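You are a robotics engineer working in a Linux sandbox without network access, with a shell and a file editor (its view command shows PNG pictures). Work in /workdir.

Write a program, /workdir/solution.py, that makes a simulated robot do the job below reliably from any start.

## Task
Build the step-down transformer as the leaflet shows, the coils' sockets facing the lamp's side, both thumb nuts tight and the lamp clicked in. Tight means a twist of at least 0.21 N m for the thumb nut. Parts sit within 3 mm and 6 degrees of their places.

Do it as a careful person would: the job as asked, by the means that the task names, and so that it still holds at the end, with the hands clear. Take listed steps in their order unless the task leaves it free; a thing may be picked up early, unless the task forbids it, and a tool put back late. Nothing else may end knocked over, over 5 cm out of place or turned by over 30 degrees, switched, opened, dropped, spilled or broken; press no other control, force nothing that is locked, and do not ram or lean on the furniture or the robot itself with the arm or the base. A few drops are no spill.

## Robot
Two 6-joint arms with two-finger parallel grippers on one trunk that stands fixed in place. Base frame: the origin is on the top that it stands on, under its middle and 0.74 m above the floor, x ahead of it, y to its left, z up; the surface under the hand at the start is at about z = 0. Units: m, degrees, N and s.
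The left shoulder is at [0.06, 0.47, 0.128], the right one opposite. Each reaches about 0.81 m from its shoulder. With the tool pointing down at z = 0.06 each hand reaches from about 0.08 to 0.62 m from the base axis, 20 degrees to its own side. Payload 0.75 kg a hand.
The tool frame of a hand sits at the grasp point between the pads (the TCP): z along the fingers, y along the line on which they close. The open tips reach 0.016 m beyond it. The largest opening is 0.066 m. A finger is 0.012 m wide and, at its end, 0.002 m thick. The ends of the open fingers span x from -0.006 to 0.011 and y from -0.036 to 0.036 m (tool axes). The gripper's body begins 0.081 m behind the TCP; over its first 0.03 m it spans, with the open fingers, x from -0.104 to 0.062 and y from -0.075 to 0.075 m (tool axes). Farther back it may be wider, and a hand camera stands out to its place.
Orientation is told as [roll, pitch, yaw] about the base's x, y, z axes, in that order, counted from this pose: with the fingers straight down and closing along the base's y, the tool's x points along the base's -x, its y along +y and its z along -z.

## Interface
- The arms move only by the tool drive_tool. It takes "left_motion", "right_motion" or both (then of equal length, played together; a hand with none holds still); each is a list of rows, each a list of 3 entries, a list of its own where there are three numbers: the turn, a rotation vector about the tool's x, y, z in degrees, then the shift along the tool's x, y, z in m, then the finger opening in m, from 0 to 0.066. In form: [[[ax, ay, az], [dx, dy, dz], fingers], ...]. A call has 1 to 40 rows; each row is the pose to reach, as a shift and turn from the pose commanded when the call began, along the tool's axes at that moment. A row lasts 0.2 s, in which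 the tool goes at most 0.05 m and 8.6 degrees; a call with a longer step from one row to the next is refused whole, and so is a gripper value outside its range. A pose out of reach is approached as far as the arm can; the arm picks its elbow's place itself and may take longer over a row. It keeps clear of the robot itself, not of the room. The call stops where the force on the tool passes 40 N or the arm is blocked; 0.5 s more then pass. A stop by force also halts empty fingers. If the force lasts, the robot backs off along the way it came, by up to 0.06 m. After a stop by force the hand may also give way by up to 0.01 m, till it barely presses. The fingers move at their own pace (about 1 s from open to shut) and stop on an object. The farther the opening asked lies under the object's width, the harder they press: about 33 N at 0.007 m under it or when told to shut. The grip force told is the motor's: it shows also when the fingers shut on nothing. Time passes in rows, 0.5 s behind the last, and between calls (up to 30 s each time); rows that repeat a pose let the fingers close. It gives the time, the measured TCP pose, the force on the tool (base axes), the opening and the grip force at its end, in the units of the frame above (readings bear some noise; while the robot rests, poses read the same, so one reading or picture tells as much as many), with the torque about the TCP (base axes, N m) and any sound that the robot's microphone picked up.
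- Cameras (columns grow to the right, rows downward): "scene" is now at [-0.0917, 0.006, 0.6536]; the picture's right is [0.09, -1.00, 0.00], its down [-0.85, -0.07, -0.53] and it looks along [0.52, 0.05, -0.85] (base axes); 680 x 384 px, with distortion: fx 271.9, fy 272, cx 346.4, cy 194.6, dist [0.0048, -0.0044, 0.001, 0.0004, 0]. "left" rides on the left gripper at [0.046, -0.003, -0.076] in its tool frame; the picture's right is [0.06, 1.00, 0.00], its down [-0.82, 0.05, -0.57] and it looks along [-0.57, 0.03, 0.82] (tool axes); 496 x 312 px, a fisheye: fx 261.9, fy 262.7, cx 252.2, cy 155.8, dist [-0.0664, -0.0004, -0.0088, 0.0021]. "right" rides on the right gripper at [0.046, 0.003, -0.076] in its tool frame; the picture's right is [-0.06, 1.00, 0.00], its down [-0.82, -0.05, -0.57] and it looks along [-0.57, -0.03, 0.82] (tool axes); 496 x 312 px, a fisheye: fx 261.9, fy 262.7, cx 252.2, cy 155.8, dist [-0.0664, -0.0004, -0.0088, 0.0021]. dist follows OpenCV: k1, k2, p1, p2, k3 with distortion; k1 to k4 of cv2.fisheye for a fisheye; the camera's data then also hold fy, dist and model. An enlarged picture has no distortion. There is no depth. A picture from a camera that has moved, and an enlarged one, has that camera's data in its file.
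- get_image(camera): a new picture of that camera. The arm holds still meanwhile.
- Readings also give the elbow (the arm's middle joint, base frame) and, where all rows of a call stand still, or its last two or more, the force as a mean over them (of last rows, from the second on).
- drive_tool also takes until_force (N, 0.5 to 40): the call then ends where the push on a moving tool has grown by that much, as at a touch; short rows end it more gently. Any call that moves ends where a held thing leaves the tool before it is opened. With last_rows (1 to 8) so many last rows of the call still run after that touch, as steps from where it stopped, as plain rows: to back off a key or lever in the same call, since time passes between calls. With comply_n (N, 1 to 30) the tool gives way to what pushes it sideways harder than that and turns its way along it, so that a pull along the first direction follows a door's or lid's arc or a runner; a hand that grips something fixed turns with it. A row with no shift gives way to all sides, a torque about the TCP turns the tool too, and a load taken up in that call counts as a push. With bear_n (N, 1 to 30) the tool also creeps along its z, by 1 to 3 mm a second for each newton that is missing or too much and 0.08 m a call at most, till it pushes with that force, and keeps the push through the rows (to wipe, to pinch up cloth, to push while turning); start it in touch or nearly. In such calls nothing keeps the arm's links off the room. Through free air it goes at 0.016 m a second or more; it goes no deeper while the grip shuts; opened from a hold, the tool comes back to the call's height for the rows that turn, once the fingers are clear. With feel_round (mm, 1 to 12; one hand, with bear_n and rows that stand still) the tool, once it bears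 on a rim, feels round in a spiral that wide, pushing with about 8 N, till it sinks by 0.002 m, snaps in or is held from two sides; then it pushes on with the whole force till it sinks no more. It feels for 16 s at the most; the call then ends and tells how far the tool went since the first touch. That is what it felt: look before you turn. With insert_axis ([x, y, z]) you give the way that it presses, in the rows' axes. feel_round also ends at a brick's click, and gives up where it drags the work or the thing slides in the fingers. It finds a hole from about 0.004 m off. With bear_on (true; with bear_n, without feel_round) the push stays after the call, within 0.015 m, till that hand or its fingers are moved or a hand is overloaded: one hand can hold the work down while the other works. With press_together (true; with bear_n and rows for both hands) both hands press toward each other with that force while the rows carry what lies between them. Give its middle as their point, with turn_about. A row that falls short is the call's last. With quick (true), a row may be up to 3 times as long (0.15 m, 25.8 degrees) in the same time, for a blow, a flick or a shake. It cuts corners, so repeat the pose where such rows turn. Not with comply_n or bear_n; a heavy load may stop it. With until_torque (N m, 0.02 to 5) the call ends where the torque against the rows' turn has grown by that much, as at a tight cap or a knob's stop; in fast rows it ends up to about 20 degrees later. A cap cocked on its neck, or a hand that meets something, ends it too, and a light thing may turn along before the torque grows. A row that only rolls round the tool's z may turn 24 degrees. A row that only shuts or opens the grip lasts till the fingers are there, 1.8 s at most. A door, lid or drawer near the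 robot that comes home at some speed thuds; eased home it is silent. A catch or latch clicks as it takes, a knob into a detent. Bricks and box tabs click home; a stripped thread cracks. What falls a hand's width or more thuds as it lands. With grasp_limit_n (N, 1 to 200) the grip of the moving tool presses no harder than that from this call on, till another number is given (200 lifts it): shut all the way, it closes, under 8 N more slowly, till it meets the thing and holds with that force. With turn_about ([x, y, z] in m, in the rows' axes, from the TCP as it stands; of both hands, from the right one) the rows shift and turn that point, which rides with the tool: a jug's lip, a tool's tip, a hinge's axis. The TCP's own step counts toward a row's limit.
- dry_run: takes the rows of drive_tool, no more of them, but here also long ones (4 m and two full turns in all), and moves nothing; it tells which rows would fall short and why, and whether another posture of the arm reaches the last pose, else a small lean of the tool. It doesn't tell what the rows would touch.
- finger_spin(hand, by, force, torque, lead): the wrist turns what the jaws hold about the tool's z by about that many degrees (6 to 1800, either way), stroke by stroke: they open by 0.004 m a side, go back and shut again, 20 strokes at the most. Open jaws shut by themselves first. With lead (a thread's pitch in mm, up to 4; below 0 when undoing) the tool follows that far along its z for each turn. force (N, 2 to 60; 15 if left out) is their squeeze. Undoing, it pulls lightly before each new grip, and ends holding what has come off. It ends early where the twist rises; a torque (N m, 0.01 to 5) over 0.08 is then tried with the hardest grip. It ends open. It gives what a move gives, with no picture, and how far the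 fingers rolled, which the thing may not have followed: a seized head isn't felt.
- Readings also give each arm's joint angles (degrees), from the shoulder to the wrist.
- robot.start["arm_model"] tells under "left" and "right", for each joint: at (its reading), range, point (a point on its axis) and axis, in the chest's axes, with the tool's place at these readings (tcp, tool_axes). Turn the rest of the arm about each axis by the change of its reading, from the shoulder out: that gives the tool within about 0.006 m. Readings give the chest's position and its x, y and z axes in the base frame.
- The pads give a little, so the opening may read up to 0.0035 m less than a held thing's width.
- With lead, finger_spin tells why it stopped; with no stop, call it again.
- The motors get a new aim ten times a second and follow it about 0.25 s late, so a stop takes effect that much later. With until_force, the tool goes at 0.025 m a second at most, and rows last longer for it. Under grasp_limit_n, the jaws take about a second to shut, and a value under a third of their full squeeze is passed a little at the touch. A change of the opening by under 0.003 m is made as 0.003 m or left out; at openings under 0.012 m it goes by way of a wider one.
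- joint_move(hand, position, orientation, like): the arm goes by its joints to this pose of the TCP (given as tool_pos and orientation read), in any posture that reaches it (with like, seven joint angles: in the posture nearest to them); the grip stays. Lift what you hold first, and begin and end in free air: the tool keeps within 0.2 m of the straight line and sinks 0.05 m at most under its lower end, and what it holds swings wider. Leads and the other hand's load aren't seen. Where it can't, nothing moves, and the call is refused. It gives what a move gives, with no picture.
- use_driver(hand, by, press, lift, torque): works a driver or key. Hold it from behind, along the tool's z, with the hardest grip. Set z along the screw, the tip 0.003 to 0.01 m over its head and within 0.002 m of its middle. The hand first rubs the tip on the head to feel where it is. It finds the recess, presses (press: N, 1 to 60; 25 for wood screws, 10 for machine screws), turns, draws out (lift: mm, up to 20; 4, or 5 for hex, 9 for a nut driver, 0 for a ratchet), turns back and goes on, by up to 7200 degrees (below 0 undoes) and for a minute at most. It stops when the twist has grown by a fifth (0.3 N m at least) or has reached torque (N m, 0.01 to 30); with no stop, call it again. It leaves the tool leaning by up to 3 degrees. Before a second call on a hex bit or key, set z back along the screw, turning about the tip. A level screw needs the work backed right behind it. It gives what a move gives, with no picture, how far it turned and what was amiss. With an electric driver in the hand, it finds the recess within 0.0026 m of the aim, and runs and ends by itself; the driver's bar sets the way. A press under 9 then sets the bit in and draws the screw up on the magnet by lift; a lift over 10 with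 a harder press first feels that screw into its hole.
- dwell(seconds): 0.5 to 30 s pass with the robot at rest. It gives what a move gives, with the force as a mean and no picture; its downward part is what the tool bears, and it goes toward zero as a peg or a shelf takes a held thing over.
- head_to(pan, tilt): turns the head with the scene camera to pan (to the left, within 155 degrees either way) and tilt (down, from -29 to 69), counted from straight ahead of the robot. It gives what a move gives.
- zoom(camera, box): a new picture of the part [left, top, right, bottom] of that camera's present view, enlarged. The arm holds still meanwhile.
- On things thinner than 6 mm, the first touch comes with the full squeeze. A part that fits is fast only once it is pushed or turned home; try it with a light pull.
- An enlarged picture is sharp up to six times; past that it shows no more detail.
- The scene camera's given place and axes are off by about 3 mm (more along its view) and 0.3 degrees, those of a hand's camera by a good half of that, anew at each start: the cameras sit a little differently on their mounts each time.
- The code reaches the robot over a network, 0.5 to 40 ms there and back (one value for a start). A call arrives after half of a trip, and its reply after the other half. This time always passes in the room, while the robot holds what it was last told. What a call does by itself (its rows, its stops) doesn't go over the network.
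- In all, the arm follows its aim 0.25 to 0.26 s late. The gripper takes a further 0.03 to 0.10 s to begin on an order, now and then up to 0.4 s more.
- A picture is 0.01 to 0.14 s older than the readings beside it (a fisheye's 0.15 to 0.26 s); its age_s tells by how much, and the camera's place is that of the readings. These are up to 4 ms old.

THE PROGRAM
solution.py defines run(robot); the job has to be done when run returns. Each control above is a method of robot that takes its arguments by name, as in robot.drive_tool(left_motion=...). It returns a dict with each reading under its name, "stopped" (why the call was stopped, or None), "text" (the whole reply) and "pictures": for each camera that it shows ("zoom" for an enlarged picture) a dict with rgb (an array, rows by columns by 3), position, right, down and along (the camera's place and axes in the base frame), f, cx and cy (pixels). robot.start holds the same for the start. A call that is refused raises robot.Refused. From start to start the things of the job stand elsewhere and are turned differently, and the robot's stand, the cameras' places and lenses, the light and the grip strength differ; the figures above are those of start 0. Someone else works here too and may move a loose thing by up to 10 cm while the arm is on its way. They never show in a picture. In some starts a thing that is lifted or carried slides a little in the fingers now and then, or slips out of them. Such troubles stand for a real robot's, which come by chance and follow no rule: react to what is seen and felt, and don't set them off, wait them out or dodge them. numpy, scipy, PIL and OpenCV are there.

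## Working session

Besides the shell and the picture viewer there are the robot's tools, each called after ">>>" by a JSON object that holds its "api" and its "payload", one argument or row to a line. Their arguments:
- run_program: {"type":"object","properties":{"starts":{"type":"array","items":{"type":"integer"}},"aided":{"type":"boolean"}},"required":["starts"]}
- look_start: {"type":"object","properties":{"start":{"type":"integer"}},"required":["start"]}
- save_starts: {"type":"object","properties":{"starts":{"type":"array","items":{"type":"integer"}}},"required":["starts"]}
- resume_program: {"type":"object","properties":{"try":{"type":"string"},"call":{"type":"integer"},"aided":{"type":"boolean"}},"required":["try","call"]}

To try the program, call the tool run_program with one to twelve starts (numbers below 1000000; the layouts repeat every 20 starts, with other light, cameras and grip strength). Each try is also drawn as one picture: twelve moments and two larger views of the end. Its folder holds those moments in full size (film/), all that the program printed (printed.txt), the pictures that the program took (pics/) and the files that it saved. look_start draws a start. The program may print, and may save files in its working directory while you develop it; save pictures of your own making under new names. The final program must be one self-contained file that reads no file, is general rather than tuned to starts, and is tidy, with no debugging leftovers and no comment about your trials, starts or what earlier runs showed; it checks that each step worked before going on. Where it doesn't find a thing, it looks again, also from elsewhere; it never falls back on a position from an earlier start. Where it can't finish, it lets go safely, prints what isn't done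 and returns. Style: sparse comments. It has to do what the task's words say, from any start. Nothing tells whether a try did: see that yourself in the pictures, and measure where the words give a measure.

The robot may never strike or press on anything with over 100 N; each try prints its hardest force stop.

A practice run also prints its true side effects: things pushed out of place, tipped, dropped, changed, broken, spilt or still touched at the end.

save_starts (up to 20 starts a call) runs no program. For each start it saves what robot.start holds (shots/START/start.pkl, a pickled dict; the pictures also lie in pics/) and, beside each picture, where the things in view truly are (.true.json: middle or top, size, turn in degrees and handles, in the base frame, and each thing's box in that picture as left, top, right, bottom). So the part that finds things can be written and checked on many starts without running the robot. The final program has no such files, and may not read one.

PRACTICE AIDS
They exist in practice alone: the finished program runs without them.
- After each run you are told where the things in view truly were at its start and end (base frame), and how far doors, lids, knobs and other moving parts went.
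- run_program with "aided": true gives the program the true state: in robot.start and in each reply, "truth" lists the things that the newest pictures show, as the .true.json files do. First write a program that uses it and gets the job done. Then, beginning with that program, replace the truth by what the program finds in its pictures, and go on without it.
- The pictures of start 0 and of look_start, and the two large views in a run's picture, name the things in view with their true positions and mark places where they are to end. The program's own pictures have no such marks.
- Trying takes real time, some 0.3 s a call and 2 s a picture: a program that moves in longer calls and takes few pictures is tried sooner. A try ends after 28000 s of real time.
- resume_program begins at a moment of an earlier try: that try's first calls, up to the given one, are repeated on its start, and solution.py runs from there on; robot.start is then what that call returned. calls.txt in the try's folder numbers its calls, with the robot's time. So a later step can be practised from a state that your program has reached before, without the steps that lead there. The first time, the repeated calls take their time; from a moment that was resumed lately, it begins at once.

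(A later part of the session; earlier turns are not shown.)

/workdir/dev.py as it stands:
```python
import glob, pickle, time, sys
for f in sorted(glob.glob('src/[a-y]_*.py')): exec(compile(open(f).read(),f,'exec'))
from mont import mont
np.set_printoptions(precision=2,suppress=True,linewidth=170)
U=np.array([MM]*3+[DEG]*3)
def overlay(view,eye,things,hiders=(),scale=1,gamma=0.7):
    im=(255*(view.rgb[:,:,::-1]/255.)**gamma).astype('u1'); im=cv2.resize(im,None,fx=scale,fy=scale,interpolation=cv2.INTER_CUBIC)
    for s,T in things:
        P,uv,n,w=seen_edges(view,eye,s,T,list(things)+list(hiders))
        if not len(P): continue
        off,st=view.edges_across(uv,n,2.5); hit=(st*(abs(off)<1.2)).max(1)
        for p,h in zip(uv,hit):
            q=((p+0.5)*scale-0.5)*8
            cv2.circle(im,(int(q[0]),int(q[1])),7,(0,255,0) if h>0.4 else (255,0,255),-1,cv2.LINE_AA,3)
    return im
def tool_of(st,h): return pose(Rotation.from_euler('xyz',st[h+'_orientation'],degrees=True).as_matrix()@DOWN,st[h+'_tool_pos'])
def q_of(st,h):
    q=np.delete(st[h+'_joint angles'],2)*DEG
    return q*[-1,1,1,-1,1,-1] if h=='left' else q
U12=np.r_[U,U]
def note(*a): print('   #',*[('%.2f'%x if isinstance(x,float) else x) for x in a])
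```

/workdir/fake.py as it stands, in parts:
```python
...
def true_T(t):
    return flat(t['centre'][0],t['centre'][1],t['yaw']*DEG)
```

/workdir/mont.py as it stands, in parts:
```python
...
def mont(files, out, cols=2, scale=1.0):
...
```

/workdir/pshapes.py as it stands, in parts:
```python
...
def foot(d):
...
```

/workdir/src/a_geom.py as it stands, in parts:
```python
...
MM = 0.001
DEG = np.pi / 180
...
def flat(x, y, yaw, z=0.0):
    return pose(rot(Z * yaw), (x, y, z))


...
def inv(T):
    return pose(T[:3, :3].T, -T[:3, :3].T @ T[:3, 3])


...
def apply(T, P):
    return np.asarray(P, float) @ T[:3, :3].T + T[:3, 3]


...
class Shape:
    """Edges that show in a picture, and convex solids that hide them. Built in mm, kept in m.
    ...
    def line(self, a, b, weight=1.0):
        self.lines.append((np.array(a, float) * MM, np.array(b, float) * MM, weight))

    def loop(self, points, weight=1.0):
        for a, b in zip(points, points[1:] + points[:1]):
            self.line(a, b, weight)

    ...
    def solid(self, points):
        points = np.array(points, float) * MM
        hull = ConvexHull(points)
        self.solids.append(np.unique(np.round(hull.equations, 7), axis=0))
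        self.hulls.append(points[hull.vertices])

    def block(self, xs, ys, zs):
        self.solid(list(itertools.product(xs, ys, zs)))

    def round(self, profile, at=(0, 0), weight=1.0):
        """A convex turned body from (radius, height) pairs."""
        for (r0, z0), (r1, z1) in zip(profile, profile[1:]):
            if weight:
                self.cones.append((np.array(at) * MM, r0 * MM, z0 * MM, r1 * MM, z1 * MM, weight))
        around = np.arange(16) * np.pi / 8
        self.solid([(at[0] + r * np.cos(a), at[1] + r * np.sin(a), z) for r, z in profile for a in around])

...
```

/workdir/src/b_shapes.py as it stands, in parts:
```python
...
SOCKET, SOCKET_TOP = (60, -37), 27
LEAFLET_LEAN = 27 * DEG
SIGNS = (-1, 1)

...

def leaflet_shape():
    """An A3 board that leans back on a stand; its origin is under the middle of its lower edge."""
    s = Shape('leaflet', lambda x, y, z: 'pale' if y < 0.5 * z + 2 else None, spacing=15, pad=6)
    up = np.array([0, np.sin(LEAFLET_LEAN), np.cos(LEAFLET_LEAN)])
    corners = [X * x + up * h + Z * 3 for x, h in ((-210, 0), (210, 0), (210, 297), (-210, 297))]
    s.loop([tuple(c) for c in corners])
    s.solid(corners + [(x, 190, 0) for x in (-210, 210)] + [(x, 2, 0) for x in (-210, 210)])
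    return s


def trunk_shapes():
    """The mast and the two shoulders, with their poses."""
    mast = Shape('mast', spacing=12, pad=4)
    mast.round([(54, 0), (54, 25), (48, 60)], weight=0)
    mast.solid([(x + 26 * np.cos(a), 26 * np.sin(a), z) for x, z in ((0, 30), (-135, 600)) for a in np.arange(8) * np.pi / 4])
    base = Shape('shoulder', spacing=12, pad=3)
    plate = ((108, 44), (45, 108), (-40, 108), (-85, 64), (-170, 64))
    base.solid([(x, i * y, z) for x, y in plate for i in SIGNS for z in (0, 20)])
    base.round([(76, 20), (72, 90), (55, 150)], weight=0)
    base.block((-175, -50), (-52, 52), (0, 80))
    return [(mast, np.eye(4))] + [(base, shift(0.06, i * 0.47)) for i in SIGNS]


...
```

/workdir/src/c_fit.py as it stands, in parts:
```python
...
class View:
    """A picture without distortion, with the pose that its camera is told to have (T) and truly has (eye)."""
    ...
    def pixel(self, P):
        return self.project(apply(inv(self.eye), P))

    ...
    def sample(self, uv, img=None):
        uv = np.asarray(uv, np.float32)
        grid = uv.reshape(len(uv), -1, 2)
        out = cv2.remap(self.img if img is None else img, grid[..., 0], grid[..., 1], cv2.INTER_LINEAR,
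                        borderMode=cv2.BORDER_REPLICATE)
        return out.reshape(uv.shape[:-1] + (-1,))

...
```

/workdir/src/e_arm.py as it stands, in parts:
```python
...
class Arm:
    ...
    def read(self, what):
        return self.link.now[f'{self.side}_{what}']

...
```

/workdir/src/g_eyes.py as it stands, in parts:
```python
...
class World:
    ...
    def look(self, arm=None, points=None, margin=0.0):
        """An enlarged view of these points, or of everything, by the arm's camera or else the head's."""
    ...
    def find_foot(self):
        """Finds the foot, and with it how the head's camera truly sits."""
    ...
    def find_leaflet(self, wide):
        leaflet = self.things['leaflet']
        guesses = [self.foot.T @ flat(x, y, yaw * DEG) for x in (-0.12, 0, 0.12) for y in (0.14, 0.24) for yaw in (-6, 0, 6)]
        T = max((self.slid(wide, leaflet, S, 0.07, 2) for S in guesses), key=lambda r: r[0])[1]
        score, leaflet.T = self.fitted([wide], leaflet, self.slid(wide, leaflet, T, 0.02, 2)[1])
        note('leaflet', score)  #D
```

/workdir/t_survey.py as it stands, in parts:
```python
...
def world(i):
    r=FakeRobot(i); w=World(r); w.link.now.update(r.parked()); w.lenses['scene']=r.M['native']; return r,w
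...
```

View /workdir/tmp/a.png

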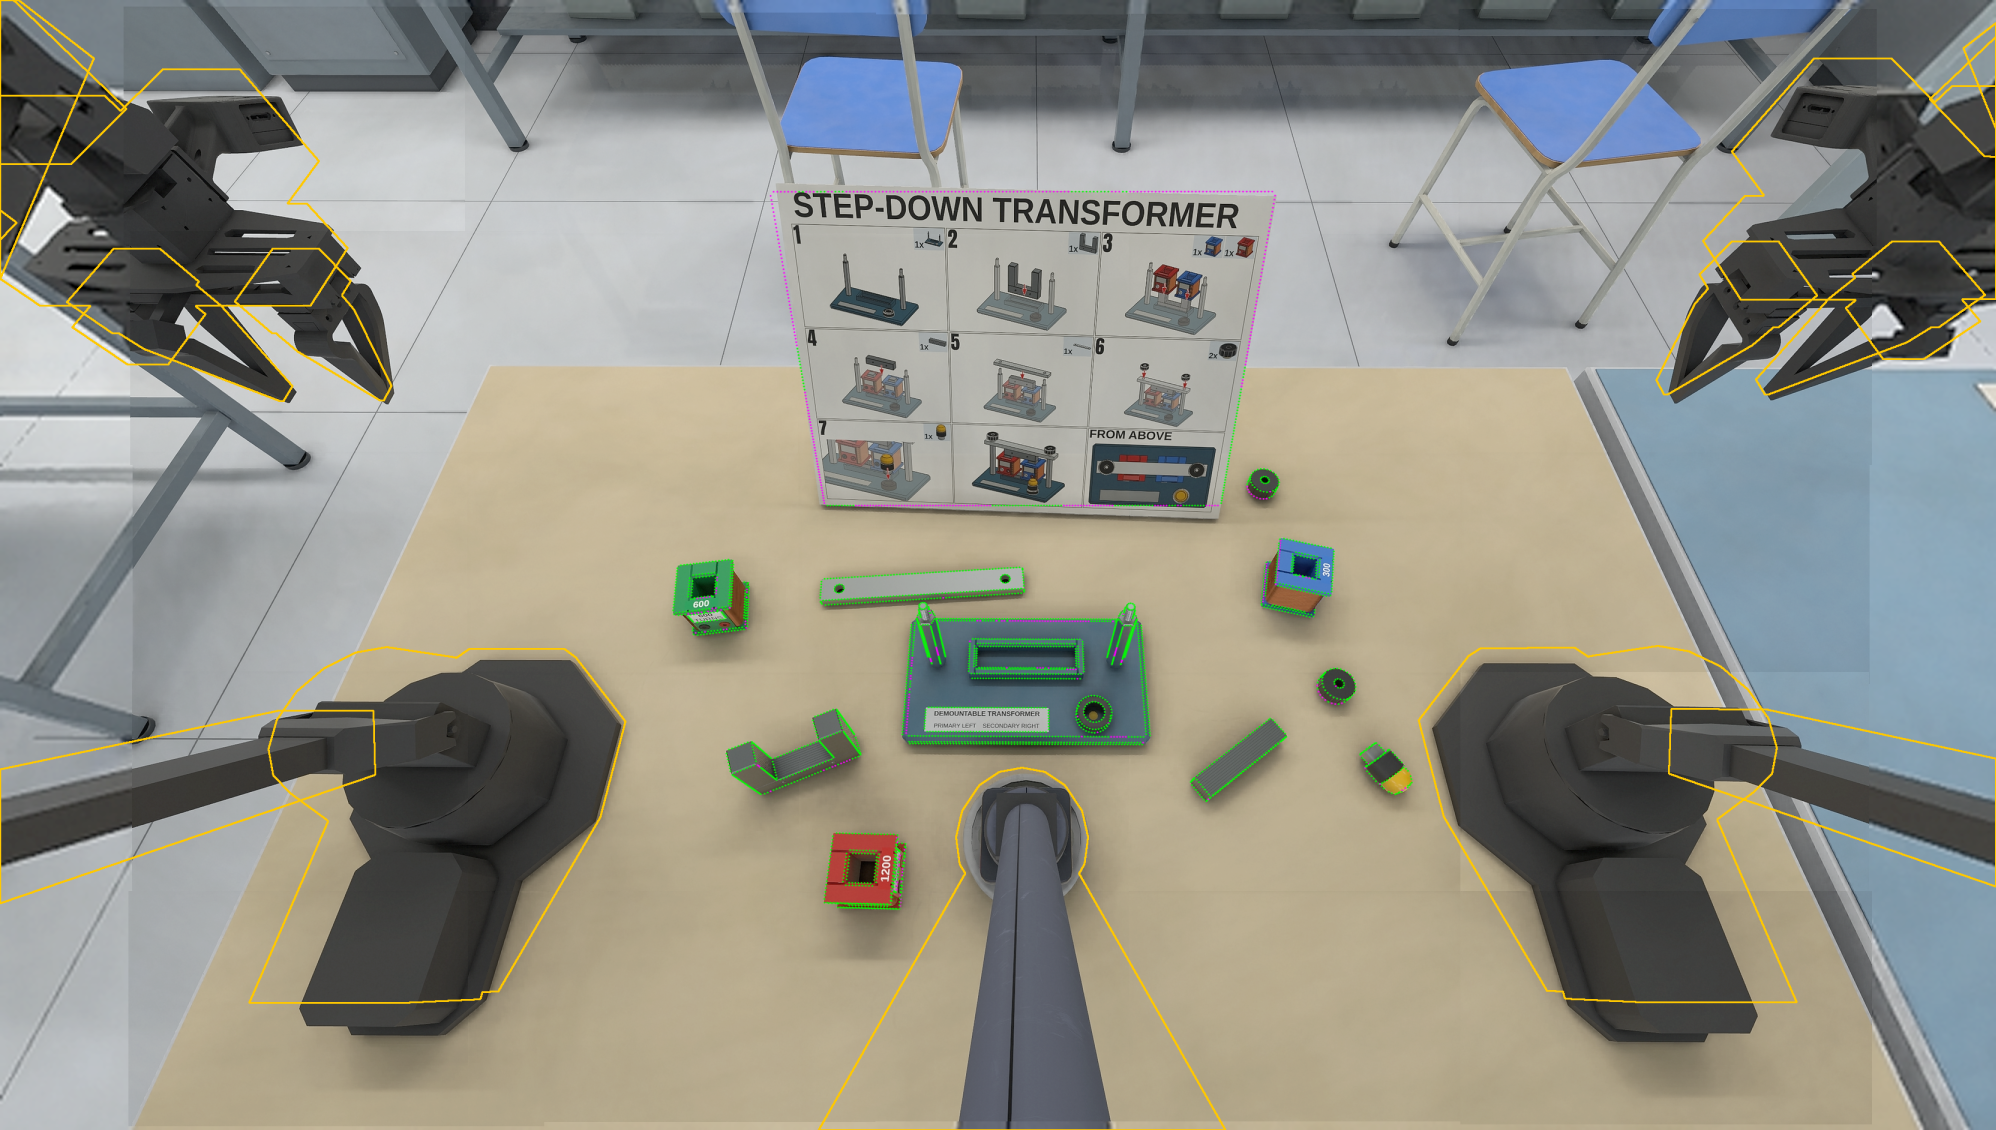

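```bash
cd /workdir && ls runs/009_start6/film | head -20 && export OMP_NUM_THREADS=1 && python3 - <<'E'
from t_survey import *
from scipy.optimize import least_squares
dev.note=lambda *a:None
r,w=world(6); w.find_foot(); wide=w.look(); M=r.M
v=View({**M['wide'],'rgb':M['big'],'f':M['f'],'cx':M['c'][0],'cy':M['c'][1]}); v.eye=wide.eye
G=true_T([t for t in r.truth if t['name']=='transformer foot'][0])@inv(w.foot.T); v.eye=G@v.eye
L=true_T([t for t in r.truth if t['name']=='leaflet'][0])
uv=np.array([(817,505),(1219,518),(1274,197),(778,184)])/0.6
def cs(x): 
    up=np.array([0,np.sin(x[2]),np.cos(x[2])]); return [np.array([a,x[0],0.003])+up*h for a,h in((-.21,0),(.21,0),(.21,x[1]),(-.21,x[1]))],up
f=least_squares(lambda x:(v.pixel(apply(L@flat(x[3],0,x[4]),cs(x)[0]))-uv).ravel(),[-.09,.297,.45,0,0]); x=f.x; print(x*[1000,1000,1/DEG,1000,1/DEG],f.fun)
c,up=cs(x); a,h=np.meshgrid(np.arange(-220,220,0.5),np.arange(310,-10,-0.5))
P=np.array([0,x[0],0.003])+a[...,None]*MM*X+h[...,None]*MM*up
im=v.sample(v.pixel(apply(L@flat(x[3],0,x[4]),P)),v.rgb)[:,:,::-1]
g=im.mean(2); from scipy.signal import find_peaks
print('cols',a[0,find_peaks(-np.percentile(g[100:560],70,axis=0),prominence=8)[0]]); print('rows',h[find_peaks(-np.percentile(g[:,60:820],70,axis=1),prominence=8)[0],0])
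fs=sorted(glob.glob('runs/009_start6/film/*.png'))+sorted(glob.glob('runs/009_start6/film/*.jpg'))
mont([im,cv2.imread(fs[-1]),cv2.imread(fs[-2]),cv2.imread(fs[0])],'tmp/a.png',2,1)
E
```

```text
00_0s.png
01_0s.png
02_8s.png
03_8s.png
04_8s.png
05_8s.png
06_10s.png
07_10s.png
08_10s.png
09_10s.png
10_11s.png
11_11s.png
[-95.64 300.6   31.    -0.58  -0.18] [ 4.54 -0.15 -2.89  1.36 -0.69 -0.26 -0.59  0.22]
cols [-202.  -157.5  -68.   -66.5   24.    67.    68.5  148.5  202.5  211. ]
rows [292.  272.  270.5 203.  183.5 182.  113.5 112.   95.5  94.   63.5  35.    8.   -1. ]
```

View /workdir/tmp/a.png

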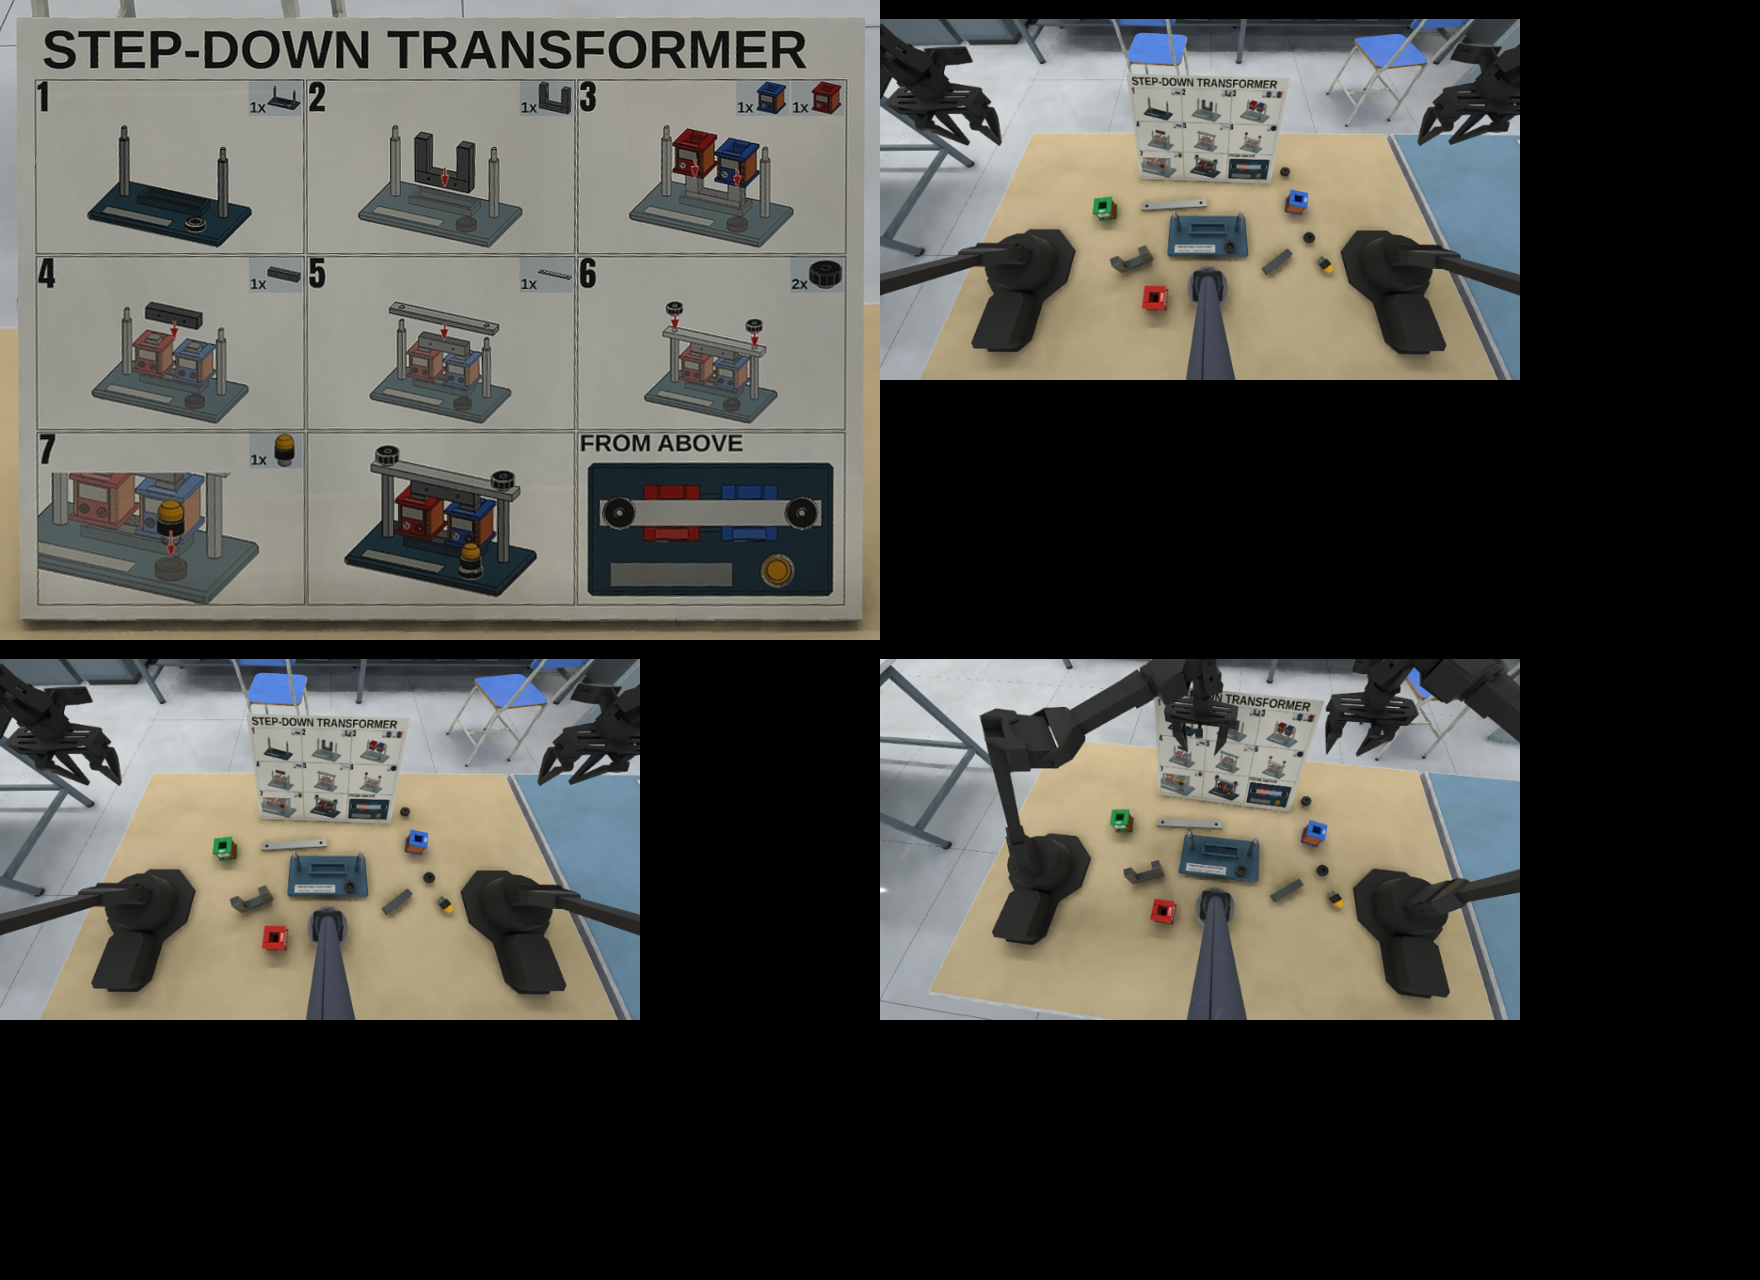

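```bash
cd /workdir && python3 - <<'E'
s=open('src/b_shapes.py').read()
a=s.index("def leaflet_shape"); b=s.index("def trunk_shapes")
s=s[:a]+'''def leaflet_shape():
    """A board that leans back on a stand; its origin is under the middle of its lower edge."""
    def at(x, up):
        return x, up * np.sin(31 * DEG), 3 + up * np.cos(31 * DEG)

    def paint(x, y, z):
        if y < 0.6 * z + 1:
            return 'black' if 78 < x < 192 and 15 < z < 68 else 'pale'

    s = Shape('leaflet', paint, spacing=15, pad=6)
    corners = [at(-210, 0), at(210, 0), at(210, 301), at(-210, 301)]
    s.loop(corners)
    s.loop([at(74, 12), at(196, 12), at(196, 78), at(74, 78)])
    for x, up in zip((-202, -67.5, 67.5, 202), (8, 95, 183, 271)):
        s.line(at(x, 8), at(x, 271), 0.3)
        s.line(at(-202, up), at(202, up), 0.3)
    s.solid(corners + [(x, y, 0) for x in (-210, 210) for y in (2, 193)])
    return s


'''+s[b:]
s=s.replace("LEAFLET_LEAN = 27 * DEG\n","")
s=s.replace("(x + 26 * np.cos(a), 26 * np.sin(a), z) for x, z in ((0, 30), (-135, 600))","(x + 21 * np.cos(a), 21 * np.sin(a), z) for x, z in ((0, 30), (-170, 600))")
s=s.replace("mast.round([(54, 0), (54, 25), (48, 60)], weight=0)","mast.round([(54, 0), (54, 15), (44, 60)], weight=0)")
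s=s.replace("base.round([(76, 20), (72, 90), (55, 150)], weight=0)","base.round([(72, 20), (66, 85), (30, 150)], weight=0)")
s=s.replace("(-85, 64), (-170, 64))","(-85, 64), (-200, 64))").replace("base.block((-175, -50), (-52, 52), (0, 80))","base.block((-195, -50), (-48, 48), (0, 65))")
open('src/b_shapes.py','w').write(s)
s=open('src/g_eyes.py').read()
s=s.replace("for yaw in (-6, 0, 6)]","for yaw in (-5, -2.5, 0, 2.5, 5)]")
open('src/g_eyes.py','w').write(s)
E
export OMP_NUM_THREADS=1; (python3 t_survey.py 0 1 2 3 4 5 6 7 8 9 > tmp/s1.txt 2>&1 & python3 t_survey.py 10 11 12 13 14 15 16 17 18 19 > tmp/s2.txt 2>&1; wait); cat tmp/s1.txt tmp/s2.txt
```

```text
 0  6.7s foot True  | gre 0.85 BAD 5 1 1 | red 0.87 BAD 4 0 1 | blu 0.72 | lam 0.84 | cla 0.70 x2 BAD 3 1 1 | cor 0.77 BAD 5 1 1 | yok 0.58 x3 | fir 0.78 | sec 0.66 BAD 4 0 1
 1  7.1s foot True leaf(-2 -91 -0.8) | gre 0.83 | red 0.87 | blu 0.85 | lam 0.87 | cla 0.67 x2 | cor 0.63 x2 | yok 0.83 | fir 0.71 | sec 0.65
 2  5.8s foot True leaf(1 -92 0.1) | gre 0.87 | red 0.89 | blu 0.87 | lam 0.87 | cla 0.82 x2 | cor 0.76 | yok 0.78 | fir 0.75 | sec 0.72
 3  5.0s foot True leaf(-1 -93 0.1) | gre 0.86 | red 0.85 | blu 0.85 | lam 0.74 | cla 0.91 | cor 0.81 | yok 0.70 | fir 0.64 | sec 0.69
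 4  5.5s foot True leaf(-1 -88 -1.5) | gre 0.79 | red 0.86 | blu 0.67 | lam 0.84 | cla 0.70 x2 | cor 0.72 | yok 0.64 | fir 0.74 | sec 0.64
 5 11.1s foot True leaf(1 -92 0.3) | gre 0.84 | red 0.84 | blu 0.85 | lam 0.80 | cla 0.65 | cor 0.77 x4 | yok 0.82 | fir 0.76 x2 | sec 0.57
 6  4.8s foot True leaf(-1 -94 -0.3) | gre 0.87 | red 0.83 | blu 0.81 | lam 0.85 | cla 0.91 | cor 0.84 | yok 0.82 | fir 0.71 | sec 0.76
 7  9.1s foot True leaf(-1 -93 -0.6) | gre 0.87 | red 0.82 | blu 0.92 | lam 0.85 | cla 0.78 x2 | cor 0.78 x3 | yok 0.64 | fir 0.73 | sec 0.76
 8  6.8s foot True leaf(-2 -93 0.1) | gre 0.85 | red 0.84 | blu 0.69 | lam 0.84 | cla 0.79 | cor 0.74 | yok 0.59 x4 | fir 0.66 x2 | sec 0.59
 9 15.0s foot True leaf(-2 -87 -1.8) | gre 0.84 | red 0.90 | blu 0.76 | lam 0.86 | cla 0.67 | cor 0.57 x6 | yok 0.81 | fir 0.74 | sec 0.75
10  6.8s foot True leaf(0 -92 0.2) | gre 0.86 | red 0.93 | blu 0.68 | lam 0.79 | cla 0.67 | cor 0.81 x2 | yok 0.87 | fir 0.76 | sec 0.73
11  9.5s foot True leaf(-1 -91 -1.2) | gre 0.78 | red 0.83 | blu 0.64 | lam 0.75 | cla 0.89 | cor 0.64 x4 | yok 0.68 | fir 0.67 | sec 0.57
12  4.9s foot True leaf(2 -91 -0.1) | gre 0.81 | red 0.92 | blu 0.83 | lam 0.87 | cla 0.86 | cor 0.79 | yok 0.75 | fir 0.74 | sec 0.74
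13  6.1s foot True leaf(-1 -92 -0.7) | gre 0.89 | red 0.88 | blu 0.77 | lam 0.82 | cla 0.66 x3 | cor 0.75 | yok 0.85 | fir 0.77 | sec 0.67
14  6.2s foot True leaf(-1 -88 -1.6) | gre 0.77 | red 0.91 | blu 0.78 | lam 0.76 | cla 0.79 x2 | cor 0.76 | yok 0.71 | fir 0.63 x2 | sec 0.53
15  6.6s foot True leaf(-3 -91 0.4) | gre 0.85 | red 0.85 | blu 0.71 | lam 0.71 | cla 0.91 | cor 0.78 x2 | yok 0.79 | fir 0.71 | sec 0.67
16 11.5s foot True leaf(0 -92 -0.0) | gre 0.83 | red 0.80 | blu 0.87 | lam 0.86 | cla 0.58 x6 | cor 0.71 x2 | yok 0.71 | fir 0.62 x2 | sec 0.58
17 15.9s foot True leaf(-1 -91 -0.7) | gre 0.76 | red 0.88 | blu 0.72 | lam 0.73 | cla 0.81 | cor 0.59 x6 | yok 0.59 x3 | fir 0.62 | sec 0.57
18  4.8s foot True leaf(0 -93 0.3) | gre 0.87 | red 0.83 | blu 0.78 | lam 0.75 | cla 0.72 | cor 0.83 | yok 0.81 | fir 0.63 | sec 0.70
19  5.8s foot True leaf(-1 -95 0.3) | gre 0.87 | red 0.92 | blu 0.70 | lam 0.85 | cla 0.80 | cor 0.74 | yok 0.58 x3 | fir 0.73 | sec 0.71
```

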